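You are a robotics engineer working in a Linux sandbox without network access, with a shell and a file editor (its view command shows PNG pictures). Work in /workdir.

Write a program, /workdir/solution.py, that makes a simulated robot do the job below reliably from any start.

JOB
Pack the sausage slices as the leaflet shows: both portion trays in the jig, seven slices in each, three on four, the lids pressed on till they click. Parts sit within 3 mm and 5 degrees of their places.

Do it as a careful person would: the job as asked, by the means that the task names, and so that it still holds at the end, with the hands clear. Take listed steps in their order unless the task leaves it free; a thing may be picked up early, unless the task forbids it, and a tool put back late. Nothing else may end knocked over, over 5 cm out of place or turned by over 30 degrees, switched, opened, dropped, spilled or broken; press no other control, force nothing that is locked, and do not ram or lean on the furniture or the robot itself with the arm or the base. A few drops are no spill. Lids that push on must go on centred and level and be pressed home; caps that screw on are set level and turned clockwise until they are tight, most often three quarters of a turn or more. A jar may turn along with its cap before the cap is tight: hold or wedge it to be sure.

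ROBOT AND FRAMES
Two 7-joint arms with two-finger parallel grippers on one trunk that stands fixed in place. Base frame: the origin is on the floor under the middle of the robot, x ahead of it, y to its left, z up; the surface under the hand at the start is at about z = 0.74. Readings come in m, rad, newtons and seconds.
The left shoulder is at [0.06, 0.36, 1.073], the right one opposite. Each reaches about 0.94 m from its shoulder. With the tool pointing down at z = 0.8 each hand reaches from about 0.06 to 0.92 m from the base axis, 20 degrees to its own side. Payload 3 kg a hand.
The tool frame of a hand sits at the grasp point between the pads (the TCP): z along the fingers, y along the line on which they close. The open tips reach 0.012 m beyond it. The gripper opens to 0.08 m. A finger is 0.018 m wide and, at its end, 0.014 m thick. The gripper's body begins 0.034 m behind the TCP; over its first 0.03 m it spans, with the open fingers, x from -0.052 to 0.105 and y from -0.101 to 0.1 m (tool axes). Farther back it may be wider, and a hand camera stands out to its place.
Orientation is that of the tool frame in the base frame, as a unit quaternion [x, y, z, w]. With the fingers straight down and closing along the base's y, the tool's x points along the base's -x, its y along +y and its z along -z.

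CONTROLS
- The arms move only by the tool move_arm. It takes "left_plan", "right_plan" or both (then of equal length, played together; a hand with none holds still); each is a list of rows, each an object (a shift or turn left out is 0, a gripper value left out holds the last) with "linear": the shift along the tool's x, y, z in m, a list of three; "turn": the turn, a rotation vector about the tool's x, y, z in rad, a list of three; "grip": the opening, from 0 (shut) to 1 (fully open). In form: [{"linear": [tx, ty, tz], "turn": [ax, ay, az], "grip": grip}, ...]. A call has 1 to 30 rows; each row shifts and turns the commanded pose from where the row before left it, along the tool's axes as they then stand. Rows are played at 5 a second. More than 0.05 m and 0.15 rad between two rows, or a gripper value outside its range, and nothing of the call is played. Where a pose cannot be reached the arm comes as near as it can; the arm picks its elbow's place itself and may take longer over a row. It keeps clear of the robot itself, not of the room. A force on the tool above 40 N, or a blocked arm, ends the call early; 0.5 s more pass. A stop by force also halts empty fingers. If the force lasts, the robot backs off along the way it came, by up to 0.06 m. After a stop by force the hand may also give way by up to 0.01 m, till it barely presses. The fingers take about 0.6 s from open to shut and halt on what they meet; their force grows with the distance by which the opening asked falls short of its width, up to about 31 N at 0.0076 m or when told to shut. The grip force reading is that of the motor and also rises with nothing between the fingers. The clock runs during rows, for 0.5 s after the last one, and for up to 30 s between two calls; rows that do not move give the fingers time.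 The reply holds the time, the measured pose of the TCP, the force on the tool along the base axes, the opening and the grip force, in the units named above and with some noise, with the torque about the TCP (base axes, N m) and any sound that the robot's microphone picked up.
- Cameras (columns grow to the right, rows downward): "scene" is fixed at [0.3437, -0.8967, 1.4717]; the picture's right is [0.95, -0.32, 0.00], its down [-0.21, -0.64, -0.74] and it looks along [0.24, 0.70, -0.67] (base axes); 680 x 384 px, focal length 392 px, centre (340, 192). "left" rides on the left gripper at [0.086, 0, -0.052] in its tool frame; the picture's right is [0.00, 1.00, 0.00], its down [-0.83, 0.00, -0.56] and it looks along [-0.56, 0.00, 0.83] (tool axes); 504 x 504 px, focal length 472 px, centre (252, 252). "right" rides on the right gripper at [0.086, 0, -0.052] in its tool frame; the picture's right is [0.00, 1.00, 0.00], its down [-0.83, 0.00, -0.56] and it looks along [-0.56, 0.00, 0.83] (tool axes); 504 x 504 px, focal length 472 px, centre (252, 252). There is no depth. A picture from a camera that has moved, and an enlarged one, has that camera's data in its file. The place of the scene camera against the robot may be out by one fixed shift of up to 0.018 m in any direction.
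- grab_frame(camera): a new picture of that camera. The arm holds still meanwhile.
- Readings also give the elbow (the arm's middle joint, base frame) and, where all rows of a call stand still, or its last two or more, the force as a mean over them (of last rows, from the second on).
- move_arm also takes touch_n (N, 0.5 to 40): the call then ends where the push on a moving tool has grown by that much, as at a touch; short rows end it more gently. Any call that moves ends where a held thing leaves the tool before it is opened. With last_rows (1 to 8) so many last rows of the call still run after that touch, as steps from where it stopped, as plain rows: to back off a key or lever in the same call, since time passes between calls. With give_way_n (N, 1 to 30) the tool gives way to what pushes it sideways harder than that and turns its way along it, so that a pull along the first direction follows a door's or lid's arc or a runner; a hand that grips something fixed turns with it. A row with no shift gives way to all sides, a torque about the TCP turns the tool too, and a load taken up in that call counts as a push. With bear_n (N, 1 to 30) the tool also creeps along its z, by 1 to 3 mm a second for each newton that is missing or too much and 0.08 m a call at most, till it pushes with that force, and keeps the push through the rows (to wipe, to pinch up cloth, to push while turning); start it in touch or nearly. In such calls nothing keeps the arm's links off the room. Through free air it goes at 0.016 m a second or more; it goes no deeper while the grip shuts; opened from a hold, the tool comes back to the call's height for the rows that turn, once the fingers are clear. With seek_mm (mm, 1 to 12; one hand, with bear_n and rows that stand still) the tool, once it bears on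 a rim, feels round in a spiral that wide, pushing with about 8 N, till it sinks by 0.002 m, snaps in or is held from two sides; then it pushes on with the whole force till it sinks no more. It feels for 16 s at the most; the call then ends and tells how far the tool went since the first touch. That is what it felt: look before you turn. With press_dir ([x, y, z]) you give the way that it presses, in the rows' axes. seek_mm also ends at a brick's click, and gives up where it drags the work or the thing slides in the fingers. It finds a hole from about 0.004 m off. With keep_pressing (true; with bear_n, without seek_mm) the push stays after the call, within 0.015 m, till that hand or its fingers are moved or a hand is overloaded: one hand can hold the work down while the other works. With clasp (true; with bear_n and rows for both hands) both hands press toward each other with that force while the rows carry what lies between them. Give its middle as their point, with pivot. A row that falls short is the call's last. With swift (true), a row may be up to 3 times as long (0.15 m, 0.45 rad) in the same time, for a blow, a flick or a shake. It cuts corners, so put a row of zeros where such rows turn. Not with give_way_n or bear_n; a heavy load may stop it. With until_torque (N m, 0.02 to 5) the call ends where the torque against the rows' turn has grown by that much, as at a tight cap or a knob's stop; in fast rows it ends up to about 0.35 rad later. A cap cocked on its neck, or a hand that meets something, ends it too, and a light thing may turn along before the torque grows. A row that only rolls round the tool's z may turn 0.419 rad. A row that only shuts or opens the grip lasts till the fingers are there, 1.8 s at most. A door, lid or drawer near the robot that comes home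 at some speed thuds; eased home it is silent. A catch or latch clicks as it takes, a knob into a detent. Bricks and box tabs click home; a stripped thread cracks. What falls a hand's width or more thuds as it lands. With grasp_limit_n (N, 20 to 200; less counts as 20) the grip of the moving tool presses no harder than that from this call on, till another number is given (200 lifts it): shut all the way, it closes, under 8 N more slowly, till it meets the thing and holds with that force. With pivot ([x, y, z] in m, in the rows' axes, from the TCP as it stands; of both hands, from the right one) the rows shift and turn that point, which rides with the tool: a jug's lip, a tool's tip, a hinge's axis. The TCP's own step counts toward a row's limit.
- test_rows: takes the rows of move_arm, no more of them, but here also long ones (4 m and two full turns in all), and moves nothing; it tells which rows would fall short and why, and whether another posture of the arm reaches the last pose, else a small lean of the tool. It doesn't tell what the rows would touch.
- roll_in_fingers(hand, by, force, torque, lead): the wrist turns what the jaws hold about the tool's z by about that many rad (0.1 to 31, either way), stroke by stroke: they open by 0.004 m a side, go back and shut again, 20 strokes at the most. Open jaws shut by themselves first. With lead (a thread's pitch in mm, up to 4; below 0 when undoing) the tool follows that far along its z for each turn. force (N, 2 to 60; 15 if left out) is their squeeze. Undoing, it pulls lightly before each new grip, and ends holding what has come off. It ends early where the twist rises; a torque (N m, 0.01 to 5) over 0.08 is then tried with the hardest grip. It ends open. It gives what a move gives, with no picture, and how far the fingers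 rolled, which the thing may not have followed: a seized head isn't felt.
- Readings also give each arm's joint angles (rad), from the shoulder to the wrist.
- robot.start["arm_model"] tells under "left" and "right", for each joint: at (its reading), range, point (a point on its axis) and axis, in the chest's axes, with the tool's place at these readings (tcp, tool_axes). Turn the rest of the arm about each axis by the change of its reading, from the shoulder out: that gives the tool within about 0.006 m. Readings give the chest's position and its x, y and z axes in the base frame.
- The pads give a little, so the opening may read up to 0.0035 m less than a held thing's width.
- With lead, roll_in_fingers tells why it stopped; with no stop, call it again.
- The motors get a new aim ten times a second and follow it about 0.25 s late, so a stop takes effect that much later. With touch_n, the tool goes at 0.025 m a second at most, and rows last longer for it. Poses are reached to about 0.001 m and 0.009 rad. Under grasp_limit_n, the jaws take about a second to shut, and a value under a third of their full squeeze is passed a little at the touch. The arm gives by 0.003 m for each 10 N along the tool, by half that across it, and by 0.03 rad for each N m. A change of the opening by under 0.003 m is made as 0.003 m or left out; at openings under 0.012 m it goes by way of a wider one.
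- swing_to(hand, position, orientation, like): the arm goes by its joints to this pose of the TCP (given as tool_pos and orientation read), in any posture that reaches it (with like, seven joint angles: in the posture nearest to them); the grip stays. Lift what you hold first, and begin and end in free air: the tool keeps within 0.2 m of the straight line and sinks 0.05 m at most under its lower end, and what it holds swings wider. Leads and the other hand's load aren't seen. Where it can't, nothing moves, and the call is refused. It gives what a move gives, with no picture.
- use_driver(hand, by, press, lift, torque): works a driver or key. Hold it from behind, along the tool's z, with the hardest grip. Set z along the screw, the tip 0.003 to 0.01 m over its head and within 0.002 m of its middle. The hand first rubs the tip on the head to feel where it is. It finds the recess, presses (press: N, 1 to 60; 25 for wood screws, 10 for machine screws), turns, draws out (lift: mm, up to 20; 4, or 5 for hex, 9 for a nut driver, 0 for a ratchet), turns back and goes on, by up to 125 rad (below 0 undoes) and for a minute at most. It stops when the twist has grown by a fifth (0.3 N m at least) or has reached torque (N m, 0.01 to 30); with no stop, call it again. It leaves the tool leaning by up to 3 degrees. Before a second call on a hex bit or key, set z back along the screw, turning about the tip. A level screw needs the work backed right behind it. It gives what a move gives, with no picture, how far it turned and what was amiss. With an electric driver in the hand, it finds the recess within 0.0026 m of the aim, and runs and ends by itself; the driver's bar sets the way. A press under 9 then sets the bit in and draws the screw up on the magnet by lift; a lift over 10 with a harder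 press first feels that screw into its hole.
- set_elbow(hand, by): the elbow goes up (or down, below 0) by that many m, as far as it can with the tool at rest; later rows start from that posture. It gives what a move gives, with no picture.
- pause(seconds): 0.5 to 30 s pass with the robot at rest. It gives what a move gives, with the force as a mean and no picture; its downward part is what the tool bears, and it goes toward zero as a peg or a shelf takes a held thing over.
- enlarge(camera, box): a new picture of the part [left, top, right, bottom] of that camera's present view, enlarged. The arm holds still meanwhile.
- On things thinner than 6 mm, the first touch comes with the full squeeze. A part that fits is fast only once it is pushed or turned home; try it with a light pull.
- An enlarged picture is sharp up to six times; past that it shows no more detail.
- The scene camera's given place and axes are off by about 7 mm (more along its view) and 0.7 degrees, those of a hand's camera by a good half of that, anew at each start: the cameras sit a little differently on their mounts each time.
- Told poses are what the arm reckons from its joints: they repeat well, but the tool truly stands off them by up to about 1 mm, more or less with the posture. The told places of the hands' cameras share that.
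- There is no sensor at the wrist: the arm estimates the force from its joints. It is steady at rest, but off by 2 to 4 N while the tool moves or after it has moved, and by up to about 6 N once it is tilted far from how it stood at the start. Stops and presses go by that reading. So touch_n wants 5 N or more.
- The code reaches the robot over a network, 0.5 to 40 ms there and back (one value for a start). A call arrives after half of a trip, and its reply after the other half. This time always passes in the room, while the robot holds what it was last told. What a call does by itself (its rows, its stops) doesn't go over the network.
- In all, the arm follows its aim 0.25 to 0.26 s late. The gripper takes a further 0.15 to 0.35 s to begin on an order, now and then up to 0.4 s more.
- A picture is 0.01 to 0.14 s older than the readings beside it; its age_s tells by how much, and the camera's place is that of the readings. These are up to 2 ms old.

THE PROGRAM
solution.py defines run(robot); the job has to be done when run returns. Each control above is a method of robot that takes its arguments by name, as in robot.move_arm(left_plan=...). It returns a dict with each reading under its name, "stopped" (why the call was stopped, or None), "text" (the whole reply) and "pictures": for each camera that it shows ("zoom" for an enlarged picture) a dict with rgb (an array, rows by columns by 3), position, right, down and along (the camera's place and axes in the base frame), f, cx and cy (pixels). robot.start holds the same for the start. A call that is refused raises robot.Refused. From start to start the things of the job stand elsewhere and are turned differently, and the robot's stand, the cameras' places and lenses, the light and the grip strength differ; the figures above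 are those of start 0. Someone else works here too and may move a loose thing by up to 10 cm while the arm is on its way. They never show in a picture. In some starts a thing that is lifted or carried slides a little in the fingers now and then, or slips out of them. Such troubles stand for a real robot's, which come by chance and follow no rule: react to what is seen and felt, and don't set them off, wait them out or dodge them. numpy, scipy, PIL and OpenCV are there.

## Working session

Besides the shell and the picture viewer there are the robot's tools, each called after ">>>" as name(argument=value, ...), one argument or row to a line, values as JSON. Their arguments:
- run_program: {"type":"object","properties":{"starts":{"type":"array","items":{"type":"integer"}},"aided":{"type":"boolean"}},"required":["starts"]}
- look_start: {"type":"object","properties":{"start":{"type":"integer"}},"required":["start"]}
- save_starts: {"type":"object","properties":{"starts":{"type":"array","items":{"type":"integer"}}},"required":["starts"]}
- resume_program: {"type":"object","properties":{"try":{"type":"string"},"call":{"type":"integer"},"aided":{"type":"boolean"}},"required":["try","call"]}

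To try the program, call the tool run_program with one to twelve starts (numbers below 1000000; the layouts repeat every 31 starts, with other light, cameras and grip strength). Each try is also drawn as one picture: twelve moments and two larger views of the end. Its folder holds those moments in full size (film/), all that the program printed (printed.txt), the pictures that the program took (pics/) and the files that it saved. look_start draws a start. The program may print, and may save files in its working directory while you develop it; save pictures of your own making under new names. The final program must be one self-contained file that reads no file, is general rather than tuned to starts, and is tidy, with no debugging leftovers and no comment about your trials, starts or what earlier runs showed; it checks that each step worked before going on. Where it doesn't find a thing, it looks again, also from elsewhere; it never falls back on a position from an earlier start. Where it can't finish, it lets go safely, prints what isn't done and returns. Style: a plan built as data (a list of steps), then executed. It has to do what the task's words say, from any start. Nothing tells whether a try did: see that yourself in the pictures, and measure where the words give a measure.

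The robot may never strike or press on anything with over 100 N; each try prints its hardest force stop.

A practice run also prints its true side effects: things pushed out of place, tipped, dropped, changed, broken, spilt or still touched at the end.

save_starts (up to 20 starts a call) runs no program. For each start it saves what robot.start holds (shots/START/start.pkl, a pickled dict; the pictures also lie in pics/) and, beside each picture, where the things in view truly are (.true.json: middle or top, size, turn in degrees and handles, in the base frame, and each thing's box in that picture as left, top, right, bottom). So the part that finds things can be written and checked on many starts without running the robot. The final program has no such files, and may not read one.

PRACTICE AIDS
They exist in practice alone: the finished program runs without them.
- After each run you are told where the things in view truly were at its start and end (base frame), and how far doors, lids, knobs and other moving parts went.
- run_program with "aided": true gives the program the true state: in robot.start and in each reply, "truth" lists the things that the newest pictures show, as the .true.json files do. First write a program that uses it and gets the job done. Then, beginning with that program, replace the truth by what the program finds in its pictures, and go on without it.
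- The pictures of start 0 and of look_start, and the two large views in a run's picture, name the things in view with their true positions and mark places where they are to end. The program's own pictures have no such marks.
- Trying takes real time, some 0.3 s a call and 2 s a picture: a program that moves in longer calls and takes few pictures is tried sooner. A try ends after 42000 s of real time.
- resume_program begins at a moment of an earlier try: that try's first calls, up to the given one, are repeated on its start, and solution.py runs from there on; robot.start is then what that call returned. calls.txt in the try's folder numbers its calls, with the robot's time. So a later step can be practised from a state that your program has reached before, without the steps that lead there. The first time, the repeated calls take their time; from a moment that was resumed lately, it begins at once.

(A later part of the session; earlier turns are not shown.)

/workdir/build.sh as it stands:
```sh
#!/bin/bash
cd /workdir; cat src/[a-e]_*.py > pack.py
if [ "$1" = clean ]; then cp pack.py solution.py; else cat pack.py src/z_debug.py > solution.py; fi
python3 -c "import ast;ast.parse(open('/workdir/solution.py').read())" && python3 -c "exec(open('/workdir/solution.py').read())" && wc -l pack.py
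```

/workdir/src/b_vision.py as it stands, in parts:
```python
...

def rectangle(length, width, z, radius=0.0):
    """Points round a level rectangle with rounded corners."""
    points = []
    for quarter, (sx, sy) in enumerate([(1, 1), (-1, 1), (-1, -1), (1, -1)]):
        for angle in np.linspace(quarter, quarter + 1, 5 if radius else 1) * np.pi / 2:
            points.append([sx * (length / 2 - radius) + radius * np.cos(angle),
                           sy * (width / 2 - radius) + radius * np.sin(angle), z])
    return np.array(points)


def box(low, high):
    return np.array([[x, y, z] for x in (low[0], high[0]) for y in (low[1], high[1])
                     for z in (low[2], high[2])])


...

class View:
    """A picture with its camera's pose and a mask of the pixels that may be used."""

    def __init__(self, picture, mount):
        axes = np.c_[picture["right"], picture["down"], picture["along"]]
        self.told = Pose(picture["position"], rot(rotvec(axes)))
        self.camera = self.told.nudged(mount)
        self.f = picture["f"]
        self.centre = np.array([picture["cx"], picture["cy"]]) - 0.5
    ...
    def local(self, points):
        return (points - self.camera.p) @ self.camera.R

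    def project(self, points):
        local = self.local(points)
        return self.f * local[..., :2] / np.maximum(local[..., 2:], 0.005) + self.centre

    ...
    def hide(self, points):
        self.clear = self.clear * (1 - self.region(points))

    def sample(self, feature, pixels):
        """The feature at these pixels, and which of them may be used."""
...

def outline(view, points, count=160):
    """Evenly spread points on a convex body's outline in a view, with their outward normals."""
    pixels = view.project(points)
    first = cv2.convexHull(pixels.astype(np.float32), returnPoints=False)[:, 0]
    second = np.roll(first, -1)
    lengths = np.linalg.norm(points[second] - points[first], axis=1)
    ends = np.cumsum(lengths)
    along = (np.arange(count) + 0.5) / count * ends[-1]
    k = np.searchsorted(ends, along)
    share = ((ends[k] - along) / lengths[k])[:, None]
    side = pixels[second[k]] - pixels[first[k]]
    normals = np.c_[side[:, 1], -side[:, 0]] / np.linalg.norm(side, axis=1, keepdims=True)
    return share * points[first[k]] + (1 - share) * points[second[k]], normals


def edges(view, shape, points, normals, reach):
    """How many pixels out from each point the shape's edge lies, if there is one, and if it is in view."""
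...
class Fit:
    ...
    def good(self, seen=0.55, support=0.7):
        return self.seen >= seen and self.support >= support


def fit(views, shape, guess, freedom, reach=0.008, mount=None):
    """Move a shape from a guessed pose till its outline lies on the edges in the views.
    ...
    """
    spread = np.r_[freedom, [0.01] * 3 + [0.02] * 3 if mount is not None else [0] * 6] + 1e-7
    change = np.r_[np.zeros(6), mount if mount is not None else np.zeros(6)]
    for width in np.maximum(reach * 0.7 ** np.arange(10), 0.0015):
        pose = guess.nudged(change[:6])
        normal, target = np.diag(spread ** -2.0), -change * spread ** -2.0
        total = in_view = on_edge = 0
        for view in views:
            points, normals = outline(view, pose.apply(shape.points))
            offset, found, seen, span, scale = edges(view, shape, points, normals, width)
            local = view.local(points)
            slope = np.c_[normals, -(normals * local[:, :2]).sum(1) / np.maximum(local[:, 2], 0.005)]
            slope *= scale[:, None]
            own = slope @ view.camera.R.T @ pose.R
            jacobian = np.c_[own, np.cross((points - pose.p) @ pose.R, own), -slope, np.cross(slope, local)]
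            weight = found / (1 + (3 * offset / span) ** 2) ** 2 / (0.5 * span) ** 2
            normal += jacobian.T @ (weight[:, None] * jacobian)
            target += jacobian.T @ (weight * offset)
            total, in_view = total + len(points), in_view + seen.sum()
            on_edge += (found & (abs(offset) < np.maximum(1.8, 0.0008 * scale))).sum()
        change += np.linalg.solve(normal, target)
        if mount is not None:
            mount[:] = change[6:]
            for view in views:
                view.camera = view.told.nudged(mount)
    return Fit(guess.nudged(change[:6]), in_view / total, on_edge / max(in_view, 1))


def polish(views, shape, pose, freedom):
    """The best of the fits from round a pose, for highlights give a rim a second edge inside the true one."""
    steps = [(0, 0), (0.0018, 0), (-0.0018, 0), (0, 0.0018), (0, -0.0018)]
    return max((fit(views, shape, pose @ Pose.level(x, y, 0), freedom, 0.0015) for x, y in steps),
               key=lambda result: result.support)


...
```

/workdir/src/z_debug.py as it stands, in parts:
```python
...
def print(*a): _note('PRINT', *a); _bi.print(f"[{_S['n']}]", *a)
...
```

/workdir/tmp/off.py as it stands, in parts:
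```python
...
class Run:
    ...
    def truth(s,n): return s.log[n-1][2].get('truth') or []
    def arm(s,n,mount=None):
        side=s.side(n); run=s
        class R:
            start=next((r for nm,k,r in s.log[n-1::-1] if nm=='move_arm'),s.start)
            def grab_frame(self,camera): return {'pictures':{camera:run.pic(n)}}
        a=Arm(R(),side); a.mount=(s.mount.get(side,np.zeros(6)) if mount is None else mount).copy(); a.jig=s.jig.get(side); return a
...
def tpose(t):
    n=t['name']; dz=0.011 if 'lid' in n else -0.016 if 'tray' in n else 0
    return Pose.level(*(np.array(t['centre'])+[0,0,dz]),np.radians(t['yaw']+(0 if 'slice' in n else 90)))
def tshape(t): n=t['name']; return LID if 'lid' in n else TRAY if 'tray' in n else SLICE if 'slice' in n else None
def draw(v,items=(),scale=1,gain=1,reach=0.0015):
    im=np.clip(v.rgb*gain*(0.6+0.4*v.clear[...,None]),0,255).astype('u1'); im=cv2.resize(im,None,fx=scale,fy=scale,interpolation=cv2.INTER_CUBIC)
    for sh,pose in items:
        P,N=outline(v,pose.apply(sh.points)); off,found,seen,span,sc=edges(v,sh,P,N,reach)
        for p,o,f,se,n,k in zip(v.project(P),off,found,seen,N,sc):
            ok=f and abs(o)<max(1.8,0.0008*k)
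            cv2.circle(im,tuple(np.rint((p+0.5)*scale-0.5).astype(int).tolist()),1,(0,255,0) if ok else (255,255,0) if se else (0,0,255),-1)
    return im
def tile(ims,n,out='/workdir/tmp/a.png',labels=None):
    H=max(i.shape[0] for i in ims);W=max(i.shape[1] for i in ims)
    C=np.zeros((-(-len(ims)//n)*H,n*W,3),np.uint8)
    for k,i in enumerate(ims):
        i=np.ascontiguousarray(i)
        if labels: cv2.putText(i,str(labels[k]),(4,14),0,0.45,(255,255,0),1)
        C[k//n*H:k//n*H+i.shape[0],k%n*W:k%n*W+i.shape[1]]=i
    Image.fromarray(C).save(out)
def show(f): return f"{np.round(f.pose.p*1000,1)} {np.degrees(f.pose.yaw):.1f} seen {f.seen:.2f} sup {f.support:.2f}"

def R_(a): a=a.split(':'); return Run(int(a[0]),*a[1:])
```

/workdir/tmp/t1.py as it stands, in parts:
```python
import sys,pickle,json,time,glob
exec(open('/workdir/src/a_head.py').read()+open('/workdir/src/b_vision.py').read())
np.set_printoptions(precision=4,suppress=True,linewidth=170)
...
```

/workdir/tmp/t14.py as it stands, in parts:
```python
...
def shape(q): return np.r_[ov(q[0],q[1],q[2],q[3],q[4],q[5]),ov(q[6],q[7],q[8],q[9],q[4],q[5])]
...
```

```bash
cd /workdir && mkdir -p old && cp -r src old/src1 && cp pack.py old/pack1.py && cat > src/a_head.py <<'E'
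"""Pack fourteen sausage slices into two lidded portion trays, as the leaflet shows.

Everything is found with the two hand cameras, by fitting the outlines of known shapes.
Lengths are in m and angles in rad; poses are in the base frame unless said otherwise.
"""
from collections import Counter, namedtuple
from itertools import product

import cv2
import numpy as np
from scipy.ndimage import maximum_filter
from scipy.spatial.transform import Rotation

# The robot.
SHOULDER = {"left": np.array([0.06, 0.36, 1.073]), "right": np.array([0.06, -0.36, 1.073])}
SIGN = {"left": 1, "right": -1}
FULL_OPENING = 0.08
NARROW_OPENING = 0.014      # for touching and pushing with the finger tips
TIP = 0.012                 # how far the finger tips reach beyond the TCP
FINGER = 0.0144             # thickness of a finger's end
FINGER_WIDTH = 0.018

# The workplace.
NOMINAL_TABLE = 0.74
WORK_AREA = np.array([[0.25, -0.80], [1.0, 0.70]])
PLATE = 0.004               # thickness of the jig's plate, of a tray's floor and of a steel sheet
POCKET_Y = 0.076            # from the jig's middle to a pocket's middle
TRAY_HEIGHT = 0.032
RIB_HEIGHT = 0.0045
SLICE_WIDTH, SLICE_THICKNESS = 0.034, 0.010
LID_HEIGHT = 0.022          # from the skirt's foot to the label
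LID_HOME = 0.048            # from the tray's foot to the label of a lid that is pressed home
PITCH = 0.0385              # from slice to slice along a tray


class Trouble(Exception):
    """An action went wrong in a way that another attempt may mend."""


# ---------------------------------------------------------------- geometry

def rot(vector):
    return Rotation.from_rotvec(vector).as_matrix()


def rotvec(matrix):
    return Rotation.from_matrix(matrix).as_rotvec()


def wrap(angle, period=2 * np.pi):
    return (angle + period / 2) % period - period / 2


class Pose:
    """A rigid frame: its origin p and its axes, the columns of R."""

    def __init__(self, p, R=np.eye(3)):
        self.p, self.R = np.array(p, float), R

    @staticmethod
    def of(p, yaw=0.0, tilt=0.0, roll=0.0):
        """A frame turned by yaw about the vertical, then by roll about its x, then by tilt about its y."""
        return Pose(p, Rotation.from_euler("ZXY", [yaw, roll, tilt]).as_matrix())

    def __matmul__(self, other):
        return Pose(self.apply(other.p), self.R @ other.R)

    def apply(self, points):
        return np.asarray(points) @ self.R.T + self.p

    def inverse(self):
        return Pose(-self.p @ self.R, self.R.T)

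    def nudged(self, change):
        """The pose after a shift and a turn (six numbers) in its own axes."""
        return self @ Pose(change[:3], rot(change[3:]))

    def shifted(self, x=0.0, y=0.0, z=0.0):
        return Pose(self.p + [x, y, z], self.R)

    def at(self, z):
        return Pose([*self.p[:2], z], self.R)

    def levelled(self):
        return Pose.of(self.p, self.yaw)

    def both_ways(self):
        return self, self @ Pose.of([0, 0, 0], np.pi)

    def distance(self, other):
        return np.linalg.norm(self.p[:2] - other.p[:2])

    @property
    def z(self):
        return self.p[2]

    @property
    def yaw(self):
        return np.arctan2(-self.R[0, 1], self.R[1, 1])

    @property
    def tilt(self):
        return np.arctan2(-self.R[2, 0], self.R[2, 2])

    @property
    def roll(self):
        return np.arcsin(np.clip(self.R[2, 1], -1, 1))

    @property
    def lean(self):
        return np.arccos(min(1.0, abs(self.R[2, 2])))


def lattice(xs, ys, zs):
    return np.array(list(product(xs, ys, zs)), float)


def rectangle(length, width, z, radius=0.0):
    """Points round a level rectangle with rounded corners."""
    points = []
    for quarter, (sx, sy) in enumerate([(1, 1), (-1, 1), (-1, -1), (1, -1)]):
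        for angle in np.linspace(quarter, quarter + 1, 5 if radius else 1) * np.pi / 2:
            points.append([sx * (length / 2 - radius) + radius * np.cos(angle),
                           sy * (width / 2 - radius) + radius * np.sin(angle), z])
    return np.array(points)


def oval(half_length, half_width, x, z):
    """Points round one face of a slice, which is a little blunter than an ellipse."""
    angle = np.linspace(0, 2 * np.pi, 64, endpoint=False)
    c, s = np.cos(angle), np.sin(angle)
    return np.c_[x + half_length * np.sign(c) * abs(c) ** 0.87,
                 half_width * np.sign(s) * abs(s) ** 0.83, z + 0 * c]


def basin(length, width, height, wall):
    """The top faces of the floor and the four walls of an open box."""
    return ([rectangle(length, width, PLATE)]
            + [rectangle(wall, width, height) + [sign * (length - wall) / 2, 0, 0] for sign in (-1, 1)]
            + [rectangle(length, wall, height) + [0, sign * (width - wall) / 2, 0] for sign in (-1, 1)])


class Relief:
    """The height of what stands on the table, made from convex bodies."""

    CELL = 0.001

    def __init__(self, table, bodies):
        heights = np.full(self.cells(WORK_AREA[1]) + 1, table, np.float32)
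        for body in sorted(bodies, key=lambda body: body[:, 2].max()):
            cv2.fillConvexPoly(heights, cv2.convexHull(self.cells(body)[:, ::-1]), body[:, 2].max())
        self.heights = cv2.dilate(heights, np.ones((3, 3), np.uint8))

    def cells(self, points):
        return np.rint((np.clip(points[..., :2], *WORK_AREA) - WORK_AREA[0]) / self.CELL).astype(np.int32)

    def under(self, points):
        return self.heights[tuple(np.moveaxis(self.cells(points), -1, 0))]

    def gaps(self, points):
        return points[..., 2] - self.under(points)


E
python3 - <<'E'
s=open('/workdir/old/src1/b_vision.py').read()
i=s.index('def rectangle'); j=s.index('class View')
s=s[:i]+'''# outline: points whose hull is what a camera sees of the thing; feature: a colour measure that is higher on it
# than round it, by contrast at the least; cell: the grid of the coarse search; bodies: what fingers can run into.
Shape = namedtuple("Shape", "name outline feature contrast cell bodies")

JIG_POSTS = [lattice(sx * np.array(xs), pocket + sy * np.array(ys), [0, 0.0135])
             for pocket, sx, sy in product((-POCKET_Y, POCKET_Y), (-1, 1), (-1, 1))
             for xs, ys in [((0.054, 0.091), (0.059, 0.068)), ((0.082, 0.091), (0.029, 0.068))]]
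JIG = Shape("jig", rectangle(0.192, 0.298, 0), paleness, 0.04, 0.004, [rectangle(0.192, 0.298, 0)] + JIG_POSTS)
SHEET = Shape("sheet", rectangle(0.140, 0.452, 0.012), paleness, 0.04, 0.004, basin(0.140, 0.452, 0.012, 0.004))
TRAY = Shape("tray", rectangle(0.1615, 0.115, TRAY_HEIGHT, 0.007), blackness, 0.04, 0.003,
             basin(0.160, 0.114, TRAY_HEIGHT, 0.003)
             + [rectangle(0.003, 0.108, PLATE + RIB_HEIGHT) + [x, 0, 0] for x in (-PITCH, 0, PITCH)])
SLICE = Shape("slice", np.r_[oval(0.0461, 0.0164, 0.0026, 0.0047), oval(0.044, 0.0156, -0.0038, -0.001)],
              redness, 0.016, 0.002, [oval(0.047, SLICE_WIDTH / 2, 0, SLICE_THICKNESS / 2)])
LID = Shape("lid", rectangle(0.1287, 0.0399, 0), greenness, 0.05, 0.0025,
            [rectangle(0.168, 0.122, -0.012), rectangle(0.130, 0.043, 0)])


'''+s[j:]
s=s.replace('shape.points','shape.outline').replace('def outline(','def silhouette(').replace('= outline(view','= silhouette(view')
i=s.index('def polish')
s=s[:i]+'''def best_fit(views, shape, guesses, freedom, reach):
    return max((fit(views, shape, guess, freedom, reach) for guess in guesses), key=lambda result: result.support)


def measure(views, shape, guess, reach):
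    """Fit a thing that may have slid and turned on its support. A slice, cut on the bias, is tried both ways round."""
    freedom = [reach, reach, 0, 0, 0, 15 * reach]
    result = best_fit(views, shape, guess.both_ways() if shape is SLICE else [guess], freedom, reach)
    if shape is TRAY:       # Highlights give the rim a second edge inside the true one.
        steps = [(0, 0), (0.0018, 0), (-0.0018, 0), (0, 0.0018), (0, -0.0018)]
        result = best_fit(views, shape, [result.pose @ Pose([x, y, 0]) for x, y in steps], freedom, 0.0015)
    return result


def likely_places(view, shape, z, count):
    """Coarse poses of a level shape at height z: where its plan best matches the view's edges, seen from above."""
    axes = [np.arange(low, high, shape.cell) for low, high in WORK_AREA.T]
    grid = np.stack(np.meshgrid(*axes, [z + shape.outline[:, 2].max()], indexing="ij"), -1)[:, :, 0]
    values, clear = view.sample(shape.feature, view.project(grid))
    clear = cv2.erode((clear & (view.local(grid)[..., 2] > 0.02)).astype(np.uint8), np.ones((5, 5), np.uint8))
    if clear.sum() < 100:
        return []
    window = tuple(slice(index.min(), index.max() + 1) for index in np.nonzero(clear))
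    slopes = np.array(np.gradient(cv2.GaussianBlur(values[window], (0, 0), 0.8)))
    slopes *= clear[window] / (np.hypot(*slopes) + shape.contrast / 2)
    radius = int(np.linalg.norm(shape.outline[:, :2], axis=1).max() / shape.cell) + 4
    yaws = np.radians(np.arange(-90, 90, 4))
    scores = np.zeros((len(yaws), *slopes[0].shape), np.float32)
    for score, yaw in zip(scores, yaws):
        plan = np.zeros((2 * radius + 1,) * 2, np.float32)
        corners = np.rint(Pose.of([0, 0, 0], yaw).apply(shape.outline)[:, 1::-1] / shape.cell) + radius
        cv2.fillConvexPoly(plan, cv2.convexHull(corners.astype(np.int32)), 1.0)
        normals = np.array(np.gradient(cv2.GaussianBlur(plan, (0, 0), 1.0)))
        for slope, normal in zip(slopes, normals / np.hypot(*normals).sum()):
            score += cv2.filter2D(slope, -1, normal, borderType=cv2.BORDER_CONSTANT)
    peaks = np.argwhere((scores == maximum_filter(scores, 9, mode=("wrap", "constant", "constant"))) & (scores > 0.15))
    return [Pose.of([*grid[window][i, j, :2], z], yaws[k])
            for k, i, j in sorted(peaks, key=lambda peak: -scores[tuple(peak)])[:count]]


def search(view, shape, z, count):
    """The fits of the things of this shape that lie level at height z, well inside a view."""
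    fits = [measure([view], shape, place, 4 * shape.cell) for place in likely_places(view, shape, z, count)]
    return [result for result in fits if result.good(0.8)]


def distinct(fits):
    """The best fit of each thing."""
    kept = []
    for result in sorted(fits, key=lambda result: -result.seen * result.support):
        if all(result.pose.distance(other.pose) > 0.03 for other in kept):
            kept.append(result)
    return kept


def find_stray(views, shape, z, known):
    """The pose of a thing that lies anyhow, at height z or above, and isn't one of the known ones; or None."""
    rolls = (0, -0.6, 0.6, -1.2, 1.2) if shape is SLICE else (0, -0.25, 0.25)
    leans = [(0, roll) for roll in rolls] + [(-0.3, 0), (0.3, 0)]
    freedom, eye = [0.015, 0.015, 0.015, 0.5, 0.3, 0.2], views[0].camera.p
    fits = []
    for place in likely_places(views[0], shape, z + 0.015, 12 if shape is SLICE else 4):
        for rise, (tilt, roll) in product((0.003, 0.014, 0.025, 0.036), leans):
            p = eye + (place.p - eye) * (z + rise - eye[2]) / (place.z - eye[2])
            result = fit(views, shape, Pose.of(p, place.yaw, tilt, roll), freedom, 0.008)
            if z - 0.004 < result.pose.z < z + 0.06 and not any(coincide(result.pose, pose) for pose in known):
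                fits.append(result)
    if not fits:
        return None
    pose = max(fits, key=lambda result: result.seen * result.support).pose
    result = best_fit(views, shape, pose.both_ways(), freedom, 0.004)
    return result.pose if result.good(0.5, 0.6) else None


def coincide(pose, other):
    return np.linalg.norm(pose.p - other.p) < 0.007 and abs(pose.R[:, 0] @ other.R[:, 0]) > 0.96


'''
s=s.replace('''            on_edge += (found & (abs(offset) < np.maximum(1.8, 0.0008 * scale))).sum()
''','''            on_edge += (found / (1 + (offset / np.maximum(2.0, 0.001 * scale)) ** 4)).sum()
''')
open('/workdir/src/b_vision.py','w').write(s)
E
cat > src/c_arm.py <<'E'
# ---------------------------------------------------------------- arms

def hand_points(opening, closed):
    """Points on the underside of the hand, and of the room that its fingers sweep as they shut to a width."""
    along = np.linspace(-FINGER_WIDTH / 2, FINGER_WIDTH / 2, 7)
    finger = np.r_[lattice(along, np.linspace(closed / 2, opening / 2 + FINGER, 9), [-TIP]),
                   lattice(along, [opening / 2 + FINGER + 0.004], [0.014])]
    body = lattice(np.linspace(-0.105, 0.052, 33), np.linspace(-0.101, 0.101, 42), [0.034])
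    return np.r_[finger, finger * [1, -1, 1], body]


class Arm:
    """One arm. Its aims are poses of the hand: at the TCP, with z up the fingers and the camera toward -x."""

    TOOL = Pose([0, 0, 0], np.diag([-1.0, 1.0, -1.0]))
    CAMERA = Pose.of([-0.086, 0.0, 0.052], tilt=-0.593)     # it looks down its z
    WRIST_MIDDLE, WRIST_SWING = -0.785, 2.70
    STRETCH = 0.707         # the most that the wrist's centre may be from the shoulder

    def __init__(self, robot, side):
        self.robot, self.side = robot, side
        self.reply = robot.start
        self.mount = np.zeros(6)
        self.parked = False
        self.jig = None     # the jig's pose as this arm finds it

    def reading(self, name):
        return self.reply[f"{self.side}_{name}"]

    @property
    def hand(self):
        return Pose(self.reading("tool_pos"), Rotation.from_quat(self.reading("orientation")).as_matrix()) @ self.TOOL

    @property
    def holding(self):
        return self.reading("finger_force") > 2.0 and self.reading("gripper_width") > 0.0015

    def bearing(self, aim):
        x, y, _ = aim.p - SHOULDER[self.side]
        return np.arctan2(y, x)

    def wrist_turn(self, aim):
        """How far the last joint is from the middle of its range at this aim."""
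        return wrap(SIGN[self.side] * (aim.yaw - self.bearing(aim)) - self.WRIST_MIDDLE)

    def turn(self, start, end):
        """The change of yaw between two aims, the way round that the wrist allows."""
        return (self.bearing(end) - self.bearing(start)
                + SIGN[self.side] * (self.wrist_turn(end) - self.wrist_turn(start)))

    def stretch(self, aim):
        axis = -aim.R[:, 2]
        wrist = aim.p - 0.207 * axis - SHOULDER[self.side]
        return np.hypot(np.linalg.norm(np.cross(wrist, axis)) - 0.088, wrist @ axis)

    def reaches(self, aim):
        return self.stretch(aim) <= self.STRETCH and abs(self.wrist_turn(aim)) <= self.WRIST_SWING

    def viewing(self, point, distance, yaw, tilt, roll=0.0):
        """The aim that puts a point in the middle of the camera's picture."""
        return Pose.of(point, yaw, tilt, roll) @ Pose(-self.CAMERA.apply([0, 0, -distance]))

    def viewpoint(self, point, distance, slant):
        """The handiest aim from which the camera sees a point along a line with this slant (x, y), or None."""
        def cost(aim):
            line = (aim @ self.CAMERA).R[:, 2]
            return 8 * np.linalg.norm(line[:2] - slant) + 0.2 * abs(self.turn(self.hand, aim)) + abs(aim.roll)

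        aims = [self.viewing(point, distance, *angles) for angles in
                product(np.radians(np.arange(-180, 180, 15)), (0.0, 0.15, 0.3, 0.45, 0.55), (-0.25, 0.0, 0.25))]
        return min(filter(self.reaches, aims), key=cost, default=None)

    def play(self, rows, **options):
        """Play rows; returns why they were stopped, if they were."""
        for first in range(0, len(rows), 30):
            self.reply = self.robot.move_arm(**{f"{self.side}_plan": rows[first:first + 30]}, **options)
            if self.reply["stopped"]:
                break
        return self.reply["stopped"]

    def rows(self, aim, step):
        """The rows of a straight way from the measured pose to an aim."""
        start = last = self.hand
        angles = np.array([start.yaw, start.tilt, start.roll])
        turns = np.array([self.turn(start, aim), aim.tilt - start.tilt, aim.roll - start.roll])
        count = int(max(np.linalg.norm(aim.p - start.p) / step, np.linalg.norm(turns) / 0.115)) + 1
        rows = []
        for share in np.arange(1, count + 1) / count:
            pose = Pose.of(start.p + share * (aim.p - start.p), *(angles + share * turns))
            change, last = (last @ self.TOOL).inverse() @ pose @ self.TOOL, pose
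            rows.append({"linear": change.p.tolist(), "turn": rotvec(change.R).tolist()})
        return rows

    def arrived(self, aim, within):
        miss = aim.inverse() @ self.hand
        return np.linalg.norm(miss.p) < within and np.linalg.norm(rotvec(miss.R)) < 12 * within

    def move(self, aim, step=0.04, opening=None):
        """Go straight to an aim through free air."""
        self.parked = False
        for _ in range(3):
            rows = self.rows(aim, step) + [{}, {}]
            if opening is not None:
                rows[0]["grip"] = opening / FULL_OPENING
            if self.play(rows):
                raise Trouble(f"the {self.side} arm was stopped: {self.reply['stopped']}")
            if self.arrived(aim, 0.004):
                return
        raise Trouble(f"the {self.side} arm fell short of {np.round(aim.p, 3)}")

    def settle(self, aim):
        """Make up for what friction in the joints has left of the way to an aim."""
        for _ in range(3):
            if not self.arrived(aim, 0.0008):
                self.move(aim, 0.015)

    def feel(self, aim, force=7.0, step=0.004):
        """Go slowly toward an aim; returns whether the way was cut short, as by a touch."""
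        return bool(self.play(self.rows(aim, step), touch_n=force))

    def rise(self, z):
        if self.hand.z < z - 0.003:
            self.move(self.hand.at(z), 0.02)

    def wait(self):
        self.play([{}, {}])

    def grip(self, opening):
        self.play([{"grip": opening / FULL_OPENING}], grasp_limit_n=20)

    def look(self):
        """A view from the hand's camera, without the fingers."""
        view = View(self.robot.grab_frame(camera=self.side)["pictures"][self.side], self.mount)
        inside = self.reading("gripper_width") / 2
        for sign in (-1, 1):
            across = sign * np.array([inside - 0.001, inside + FINGER + 0.003])
            view.hide(self.hand.apply(lattice([-0.0105, 0.01], across, [-TIP - 0.001, 0.04])))
        return view


E
mv src/d_job.py old/d_job1.py; ./build.sh clean; cd tmp
sed -i 's/Pose.level(\*np.array(eval(l\[l.index(.jig.)+3:l.rindex(.\].)+1\]))\/1000,float(w\[-1\]))/Pose.of(np.array(eval(l[l.index("jig")+3:l.rindex("]")+1]))\/1000,float(w[-1]))/; s/Pose.level(\*(np.array(t\[.centre.\])+\[0,0,dz\]),/Pose.of(np.array(t["centre"])+[0,0,dz],/; s/P,N=outline(v,pose.apply(sh.points))/P,N=silhouette(v,pose.apply(sh.outline))/' off.py; grep -n "Pose\.\(of\|level\)" off.py | cut -c1-150
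cat > t16.py <<'E'
from off import *
ims=[]
for a in ('9','10:0','10:2','10:3','10:4'):
    r=R_(a); ns=[n for n in r.file if 48<n<78]; V=[r.view(n) for n in ns]; t=time.time(); out={}
    T={}
    for n in ns:
        for x in r.truth(n): T[(x['name'],tuple(x['centre']))]=x
    for sh,z,c in ((TRAY,.7404,3),(SLICE,.7494,12),(LID,.7624,3)):
        F=distinct([f for v in V for f in search(v,sh,z,c)]); out[sh.name]=F
        E=[]
        for f in F:
            x=min((x for x in T.values() if tshape(x) is sh),key=lambda x:tpose(x).distance(f.pose),default=None)
            if x and tpose(x).distance(f.pose)<.03: E.append([tpose(x).distance(f.pose)*1000,abs(wrap(tpose(x).yaw-f.pose.yaw))>1])
        print(a,sh.name,len(F),'minsup %.2f'%min(f.support for f in F),'matched',len(E),'maxerr',np.round(np.max(E,0),1) if E else '','flips',sum(e[1] for e in E))
    S=sorted((f.pose.p for f in out['slice']),key=lambda p:p[1])
    for row in (np.array(S[:7]),np.array(S[7:])):
        g=Pose([*row.mean(0)[:2],.7404]); g=Pose.of(g.p,-np.polyfit(row[:,1],row[:,0],1)[0])
        f=fit(V,SHEET,g,[.02,.02,0,0,0,.1],0.014); x=[(x['centre'],x['yaw']) for x in T.values() if 'sheet' in x['name'] and abs(x['centre'][1]-g.p[1])<.05]
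        print('   sheet',np.round(g.p*1000),round(np.degrees(g.yaw),1),show(f),x)
    print('   t',round(time.time()-t,1))
    v=max(V,key=lambda v:edges(v,SHEET,*silhouette(v,f.pose.apply(SHEET.outline)),.003)[2].sum()); ims.append(draw(v,[(SHEET,f.pose)]))
    j=r.jig['right']; v=r.view([n for n in r.file if n>7][1])
im=draw(v,scale=1)
for b in JIG_POSTS: cv2.polylines(im,[cv2.convexHull(np.rint(v.project(j.apply(b[b[:,2]>0]))).astype('i4'))],True,(255,0,0),1)
tile(ims+[im],3)
E
python3 t16.py
```

```text
532 pack.py
17:                s.jig[side]=Pose.of(np.array(eval(l[l.index("jig")+3:l.rindex("]")+1]))/1000,float(w[-1]))
31:    return Pose.of(np.array(t["centre"])+[0,0,dz],np.radians(t['yaw']+(0 if 'slice' in n else 90)))
9 tray 2 minsup 0.72 matched 2 maxerr [3. 1.] flips 1
9 slice 14 minsup 0.99 matched 14 maxerr [2.9 0. ] flips 0
9 lid 2 minsup 1.00 matched 2 maxerr [1.5 0. ] flips 0
   sheet [ 827. -349.  740.] -0.7 [ 827.4 -348.7  740.4] -1.0 seen 0.17 sup 0.83 []
   sheet [823. 133. 740.] -0.1 [822.3 132.3 740.4] -0.9 seen 0.17 sup 0.87 []
   t 12.4
10:0 tray 2 minsup 0.87 matched 2 maxerr [2.8 0. ] flips 0
10:0 slice 14 minsup 0.98 matched 14 maxerr [1.9 0. ] flips 0
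10:0 lid 2 minsup 1.00 matched 0 maxerr  flips 0
   sheet [ 771. -328.  740.] 2.7 [ 771.7 -327.9  740.4] 2.5 seen 0.20 sup 0.91 []
   sheet [771. 153. 740.] 0.8 [770.8 152.9 740.4] -0.0 seen 0.23 sup 0.90 []
   t 11.8
10:2 tray 1 minsup 0.94 matched 1 maxerr [0.8 0. ] flips 0
10:2 slice 14 minsup 0.97 matched 14 maxerr [1.7 0. ] flips 0
10:2 lid 2 minsup 0.99 matched 1 maxerr [1.2 1. ] flips 1
   sheet [ 819. -368.  740.] -1.6 [ 820.  -368.1  740.4] -2.0 seen 0.18 sup 0.87 []
   sheet [817. 111. 740.] 1.5 [815.6 110.4 740.4] 0.6 seen 0.18 sup 0.85 []
   t 11.6
10:3 tray 1 minsup 0.96 matched 1 maxerr [0.7 0. ] flips 0
10:3 slice 14 minsup 0.95 matched 14 maxerr [2.3 0. ] flips 0
10:3 lid 2 minsup 0.99 matched 0 maxerr  flips 0
   sheet [ 768. -386.  740.] 2.4 [ 769.1 -385.6  740.4] 2.0 seen 0.20 sup 0.86 []
   sheet [772. 121. 740.] -0.2 [770.5 121.5 740.4] -1.1 seen 0.19 sup 0.87 []
   t 11.1
10:4 tray 2 minsup 0.85 matched 2 maxerr [1.7 0. ] flips 0
10:4 slice 14 minsup 0.98 matched 14 maxerr [3.1 0. ] flips 0
10:4 lid 2 minsup 1.00 matched 2 maxerr [2.9 1. ] flips 1
   sheet [ 771. -358.  740.] 0.5 [ 771.5 -358.1  740.4] 0.1 seen 0.19 sup 0.89 []
   sheet [786. 107. 740.] 1.7 [784.3 106.7 740.4] 0.8 seen 0.19 sup 0.80 [([0.784, 0.106, 0.746], -89.0)]
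   t 11.3
```

View /workdir/tmp/a.png

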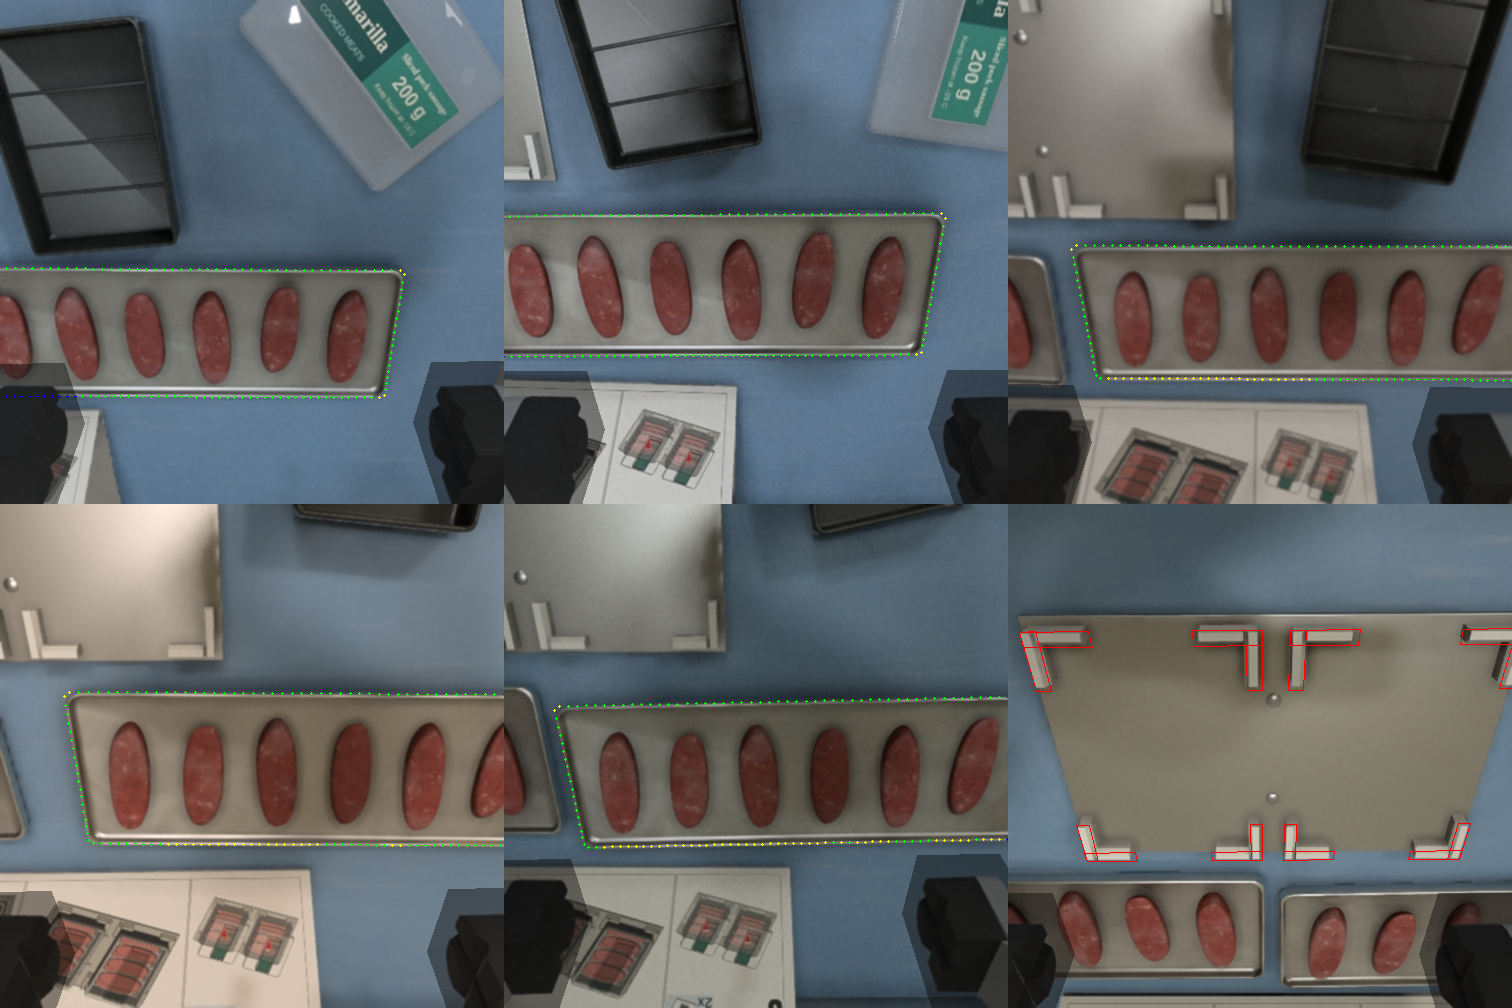

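```bash
cd /workdir/tmp && cat > t17.py <<'E'
from off import *
D=[]
for a in ('9','10:0','10:2','10:3','10:4'):
    r=R_(a); ns=[n for n in r.file if 48<n<78]
    ins=[int(l[1:5]) for l in r.notes if 'polish tray' in l][:15:3] if a!='10:2' else []
    sp=[int(l[1:5]) for l in r.notes if 'spot tray' in l]
    for kind,N in (('surv',ns),('spot',sp),('hover',[n+3 for n in sp if n+3 in r.file]),('insp',ins)):
      for n in N:
        v=r.view(n)
        for t in r.truth(n):
            if tshape(t) is TRAY and t['tilt']==0:
                f=fit([v],TRAY,tpose(t),[0]*6,.002)
                if f.seen>(0.8 if kind!='hover' else .2): D.append((kind,a,n,v,tpose(t)))
def ev(name,sh,show_=False):
    s=name; ims=[]
    for kind in ('surv','spot','hover','insp'):
        E=[]
        for k,a,n,v,p in D:
            if k!=kind: continue
            g=p@Pose([.002,-.002,0]); f=fit([v],sh,g,[.008,.008,0,0,0,.1],.008)
            f=best_fit([v],sh,[f.pose@Pose([x,y,0]) for x,y in [(0, 0), (0.0018, 0), (-0.0018, 0), (0, 0.0018), (0, -0.0018)]],[.008,.008,0,0,0,.1],.0015)
            E.append([f.support,f.pose.distance(p)*1000]); ims.append((f.support,kind,a,n,v,f))
        E=np.array(E); s+=f' | {kind} {len(E)} sup {E[:,0].mean():.2f} min {E[:,0].min():.2f} err {E[:,1].mean():.1f} max {E[:,1].max():.1f}'
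    print(s)
    if show_:
        ims.sort(key=lambda x:x[0]); tile([draw(x[4],[(sh,x[5].pose)],gain=1.6) for x in ims[:6]],3,labels=[f'{x[1:4]} {x[0]:.2f}' for x in ims[:6]])
ev('rim',TRAY,True)
for L,W,z in ((.160,.114,0),(.157,.111,0),(.160,.114,.01),(.154,.108,0)):
    ev(f'{L} {z}',TRAY._replace(outline=np.r_[TRAY.outline,rectangle(L,W,z,.006)]))
def lin(r,g,b): return -b/150
def mix(r,g,b): return -np.log(b+80)
for ft in (lin,mix):
    ev(ft.__name__,TRAY._replace(feature=ft)); ev(ft.__name__+' 3d',TRAY._replace(feature=ft,outline=np.r_[TRAY.outline,rectangle(.160,.114,0,.006)]))
E
python3 t17.py
```

```text
rim | surv 19 sup 0.85 min 0.64 err 1.4 max 3.2 | spot 11 sup 0.94 min 0.82 err 0.9 max 1.5 | hover 11 sup 0.95 min 0.73 err 1.7 max 3.6 | insp 14 sup 0.89 min 0.75 err 0.9 max 2.3
0.16 0 | surv 19 sup 0.77 min 0.55 err 1.7 max 4.2 | spot 11 sup 0.94 min 0.82 err 0.9 max 1.5 | hover 11 sup 0.86 min 0.69 err 3.0 max 6.8 | insp 14 sup 0.89 min 0.75 err 0.9 max 2.3
0.157 0 | surv 19 sup 0.84 min 0.64 err 1.4 max 3.2 | spot 11 sup 0.94 min 0.82 err 0.9 max 1.5 | hover 11 sup 0.84 min 0.71 err 3.3 max 8.7 | insp 14 sup 0.89 min 0.75 err 0.9 max 2.3
0.16 0.01 | surv 19 sup 0.83 min 0.58 err 1.4 max 3.3 | spot 11 sup 0.94 min 0.82 err 0.9 max 1.5 | hover 11 sup 0.87 min 0.71 err 3.4 max 7.5 | insp 14 sup 0.89 min 0.75 err 0.9 max 2.3
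0.154 0 | surv 19 sup 0.87 min 0.64 err 1.2 max 3.2 | spot 11 sup 0.94 min 0.82 err 0.9 max 1.5 | hover 11 sup 0.85 min 0.71 err 3.2 max 7.3 | insp 14 sup 0.89 min 0.75 err 0.9 max 2.3
lin | surv 19 sup 0.90 min 0.71 err 1.3 max 3.1 | spot 11 sup 0.92 min 0.76 err 1.0 max 2.7 | hover 11 sup 0.95 min 0.70 err 2.0 max 5.1 | insp 14 sup 0.93 min 0.82 err 0.9 max 2.3
lin 3d | surv 19 sup 0.86 min 0.70 err 1.5 max 3.6 | spot 11 sup 0.92 min 0.76 err 1.0 max 2.7 | hover 11 sup 0.92 min 0.75 err 1.9 max 4.7 | insp 14 sup 0.93 min 0.82 err 0.9 max 2.3
mix | surv 19 sup 0.83 min 0.60 err 1.7 max 3.9 | spot 11 sup 0.92 min 0.78 err 0.8 max 1.5 | hover 11 sup 0.96 min 0.73 err 2.6 max 5.1 | insp 14 sup 0.92 min 0.81 err 0.9 max 2.3
mix 3d | surv 19 sup 0.76 min 0.54 err 1.6 max 4.0 | spot 11 sup 0.92 min 0.78 err 0.8 max 1.5 | hover 11 sup 0.95 min 0.91 err 3.1 max 7.7 | insp 14 sup 0.92 min 0.81 err 0.9 max 2.3
```

View /workdir/tmp/a.png

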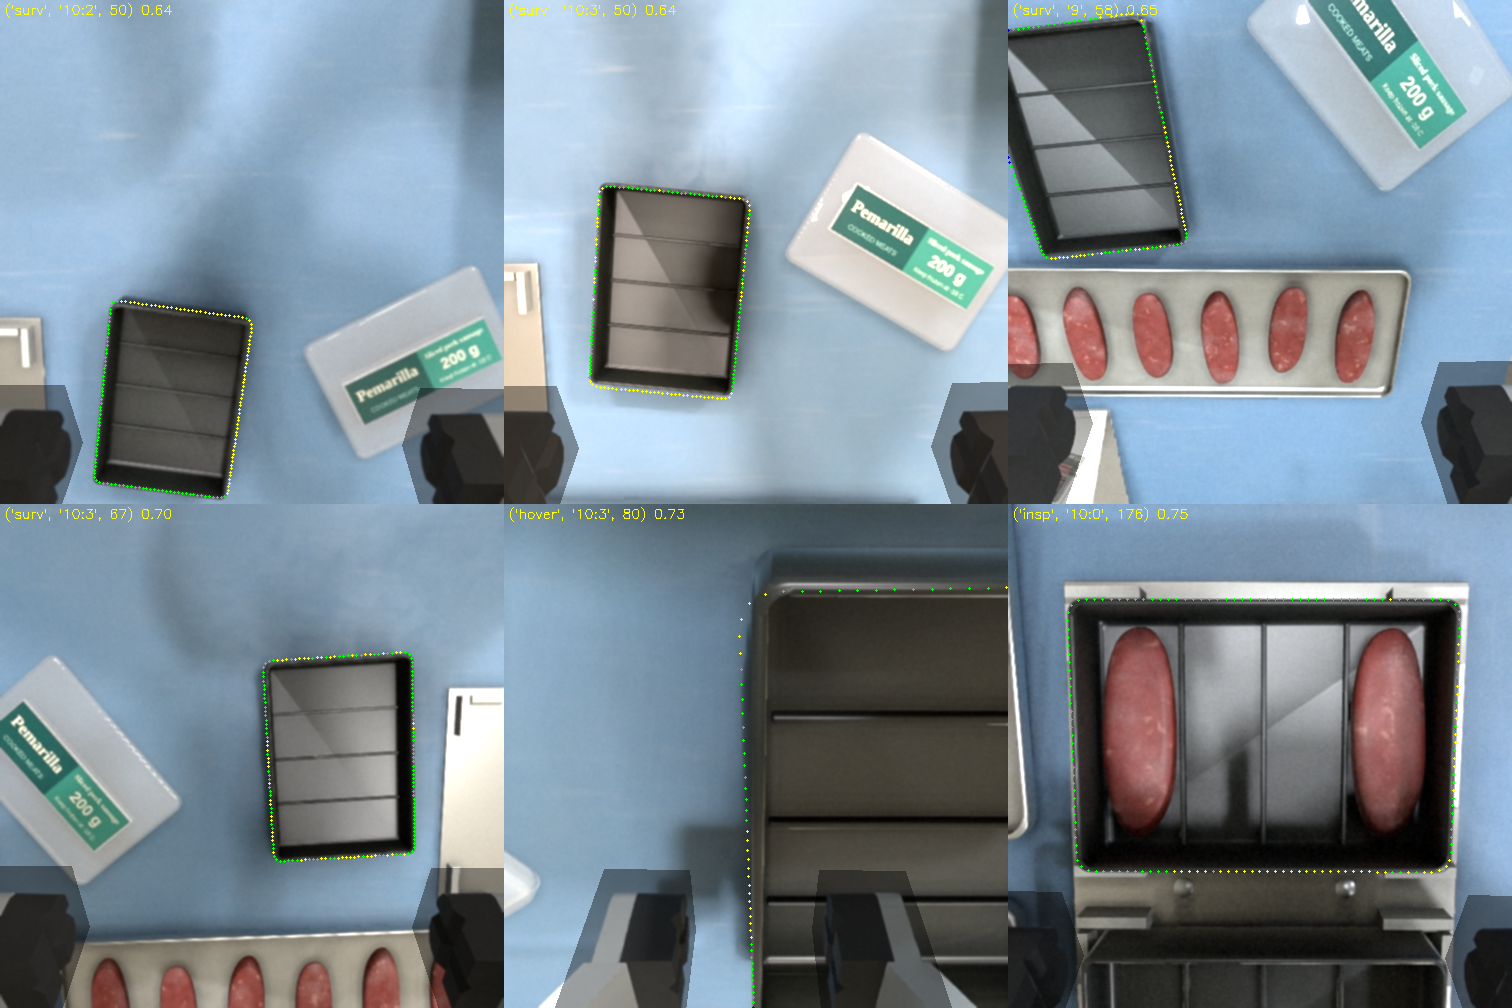

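```bash
cd /workdir/tmp && python3 - <<'E'
s=open('t17.py').read(); s=s[:s.index("ev('rim'")].replace('[:15:3]','[:15]')
s+='''
def lin(r,g,b): return -b/150
def lin2(r,g,b): return (0.3*r-b)/150
def sq(r,g,b): return -np.sqrt(b+10)/8
for ft in (blackness,lin,lin2,sq):
  for L,W in ((.1615,.115),(.1605,.1143)):
    ev(f'{ft.__name__} {L}',TRAY._replace(feature=ft,outline=rectangle(L,W,.032,.007)))
sh=TRAY._replace(feature=lin,outline=rectangle(.1605,.1143,.032,.007))
for a in ('10:0','10:3','10:4'):
    o=[]
    for k,a_,n,v,p in D:
        if k=='insp' and a_==a:
            f=fit([v],sh,p,[.004,.004,0,0,0,.05],.005); o.append(np.round((f.pose.p-p.p)[:2]*1000,1).tolist())
    print(a,o)
'''
open('t18.py','w').write(s)
E
python3 t18.py
```

```text
blackness 0.1615 | surv 19 sup 0.85 min 0.64 err 1.4 max 3.2 | spot 11 sup 0.94 min 0.82 err 0.9 max 1.5 | hover 11 sup 0.95 min 0.73 err 1.7 max 3.6 | insp 41 sup 0.87 min 0.71 err 0.8 max 2.4
blackness 0.1605 | surv 19 sup 0.86 min 0.72 err 1.3 max 3.1 | spot 11 sup 0.83 min 0.76 err 0.9 max 2.0 | hover 11 sup 0.95 min 0.75 err 1.4 max 3.1 | insp 41 sup 0.81 min 0.71 err 1.3 max 3.6
lin 0.1615 | surv 19 sup 0.90 min 0.71 err 1.3 max 3.1 | spot 11 sup 0.92 min 0.76 err 1.0 max 2.7 | hover 11 sup 0.95 min 0.70 err 2.0 max 5.1 | insp 41 sup 0.92 min 0.78 err 0.8 max 2.4
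lin 0.1605 | surv 19 sup 0.87 min 0.75 err 1.4 max 3.7 | spot 11 sup 0.84 min 0.76 err 1.0 max 2.2 | hover 11 sup 0.95 min 0.72 err 1.4 max 3.1 | insp 41 sup 0.81 min 0.74 err 1.4 max 3.7
lin2 0.1615 | surv 19 sup 0.92 min 0.77 err 1.3 max 3.8 | spot 11 sup 0.93 min 0.85 err 0.8 max 1.5 | hover 11 sup 0.93 min 0.69 err 2.1 max 4.6 | insp 41 sup 0.90 min 0.78 err 0.8 max 2.4
lin2 0.1605 | surv 19 sup 0.89 min 0.75 err 1.3 max 2.9 | spot 11 sup 0.85 min 0.78 err 1.0 max 2.2 | hover 11 sup 0.93 min 0.69 err 1.8 max 5.0 | insp 41 sup 0.80 min 0.72 err 1.3 max 2.8
sq 0.1615 | surv 19 sup 0.82 min 0.58 err 1.4 max 3.1 | spot 11 sup 0.92 min 0.74 err 1.0 max 2.1 | hover 11 sup 0.96 min 0.75 err 2.4 max 4.3 | insp 41 sup 0.91 min 0.72 err 0.8 max 2.4
sq 0.1605 | surv 19 sup 0.83 min 0.66 err 1.7 max 3.5 | spot 11 sup 0.80 min 0.74 err 1.2 max 2.2 | hover 11 sup 0.95 min 0.75 err 1.7 max 3.1 | insp 41 sup 0.81 min 0.71 err 1.5 max 3.7
10:0 [[-1.0, -0.8], [0.6, 0.2], [-0.4, -0.8], [-1.0, -0.5], [-0.9, -0.7], [-1.0, -0.6], [-0.7, -0.6], [-0.5, -0.1], [-1.0, -0.3], [0.3, -0.3], [-0.8, -0.7], [-1.7, -0.6], [-0.7, -0.6], [0.1, -0.1], [1.0, -0.3]]
10:3 [[-0.2, -0.5], [0.2, -0.2], [-0.1, 0.0], [-0.7, -0.1], [-1.0, -0.2], [0.0, -0.2], [0.3, -0.5], [0.7, 0.5], [-0.2, 1.0], [-0.1, 1.1], [-0.7, -0.2], [-1.0, -0.2], [-0.1, -0.1], [-0.5, 1.0], [-0.6, 1.0]]
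10:4 [[0.6, 1.3], [-1.0, 0.4], [-0.6, 1.2], [-0.8, 1.3], [-0.6, 1.1], [-0.5, 1.3], [0.2, 2.0], [0.3, 1.9], [-0.8, 1.9], [-0.1, 1.7], [-1.0, 1.3]]
```

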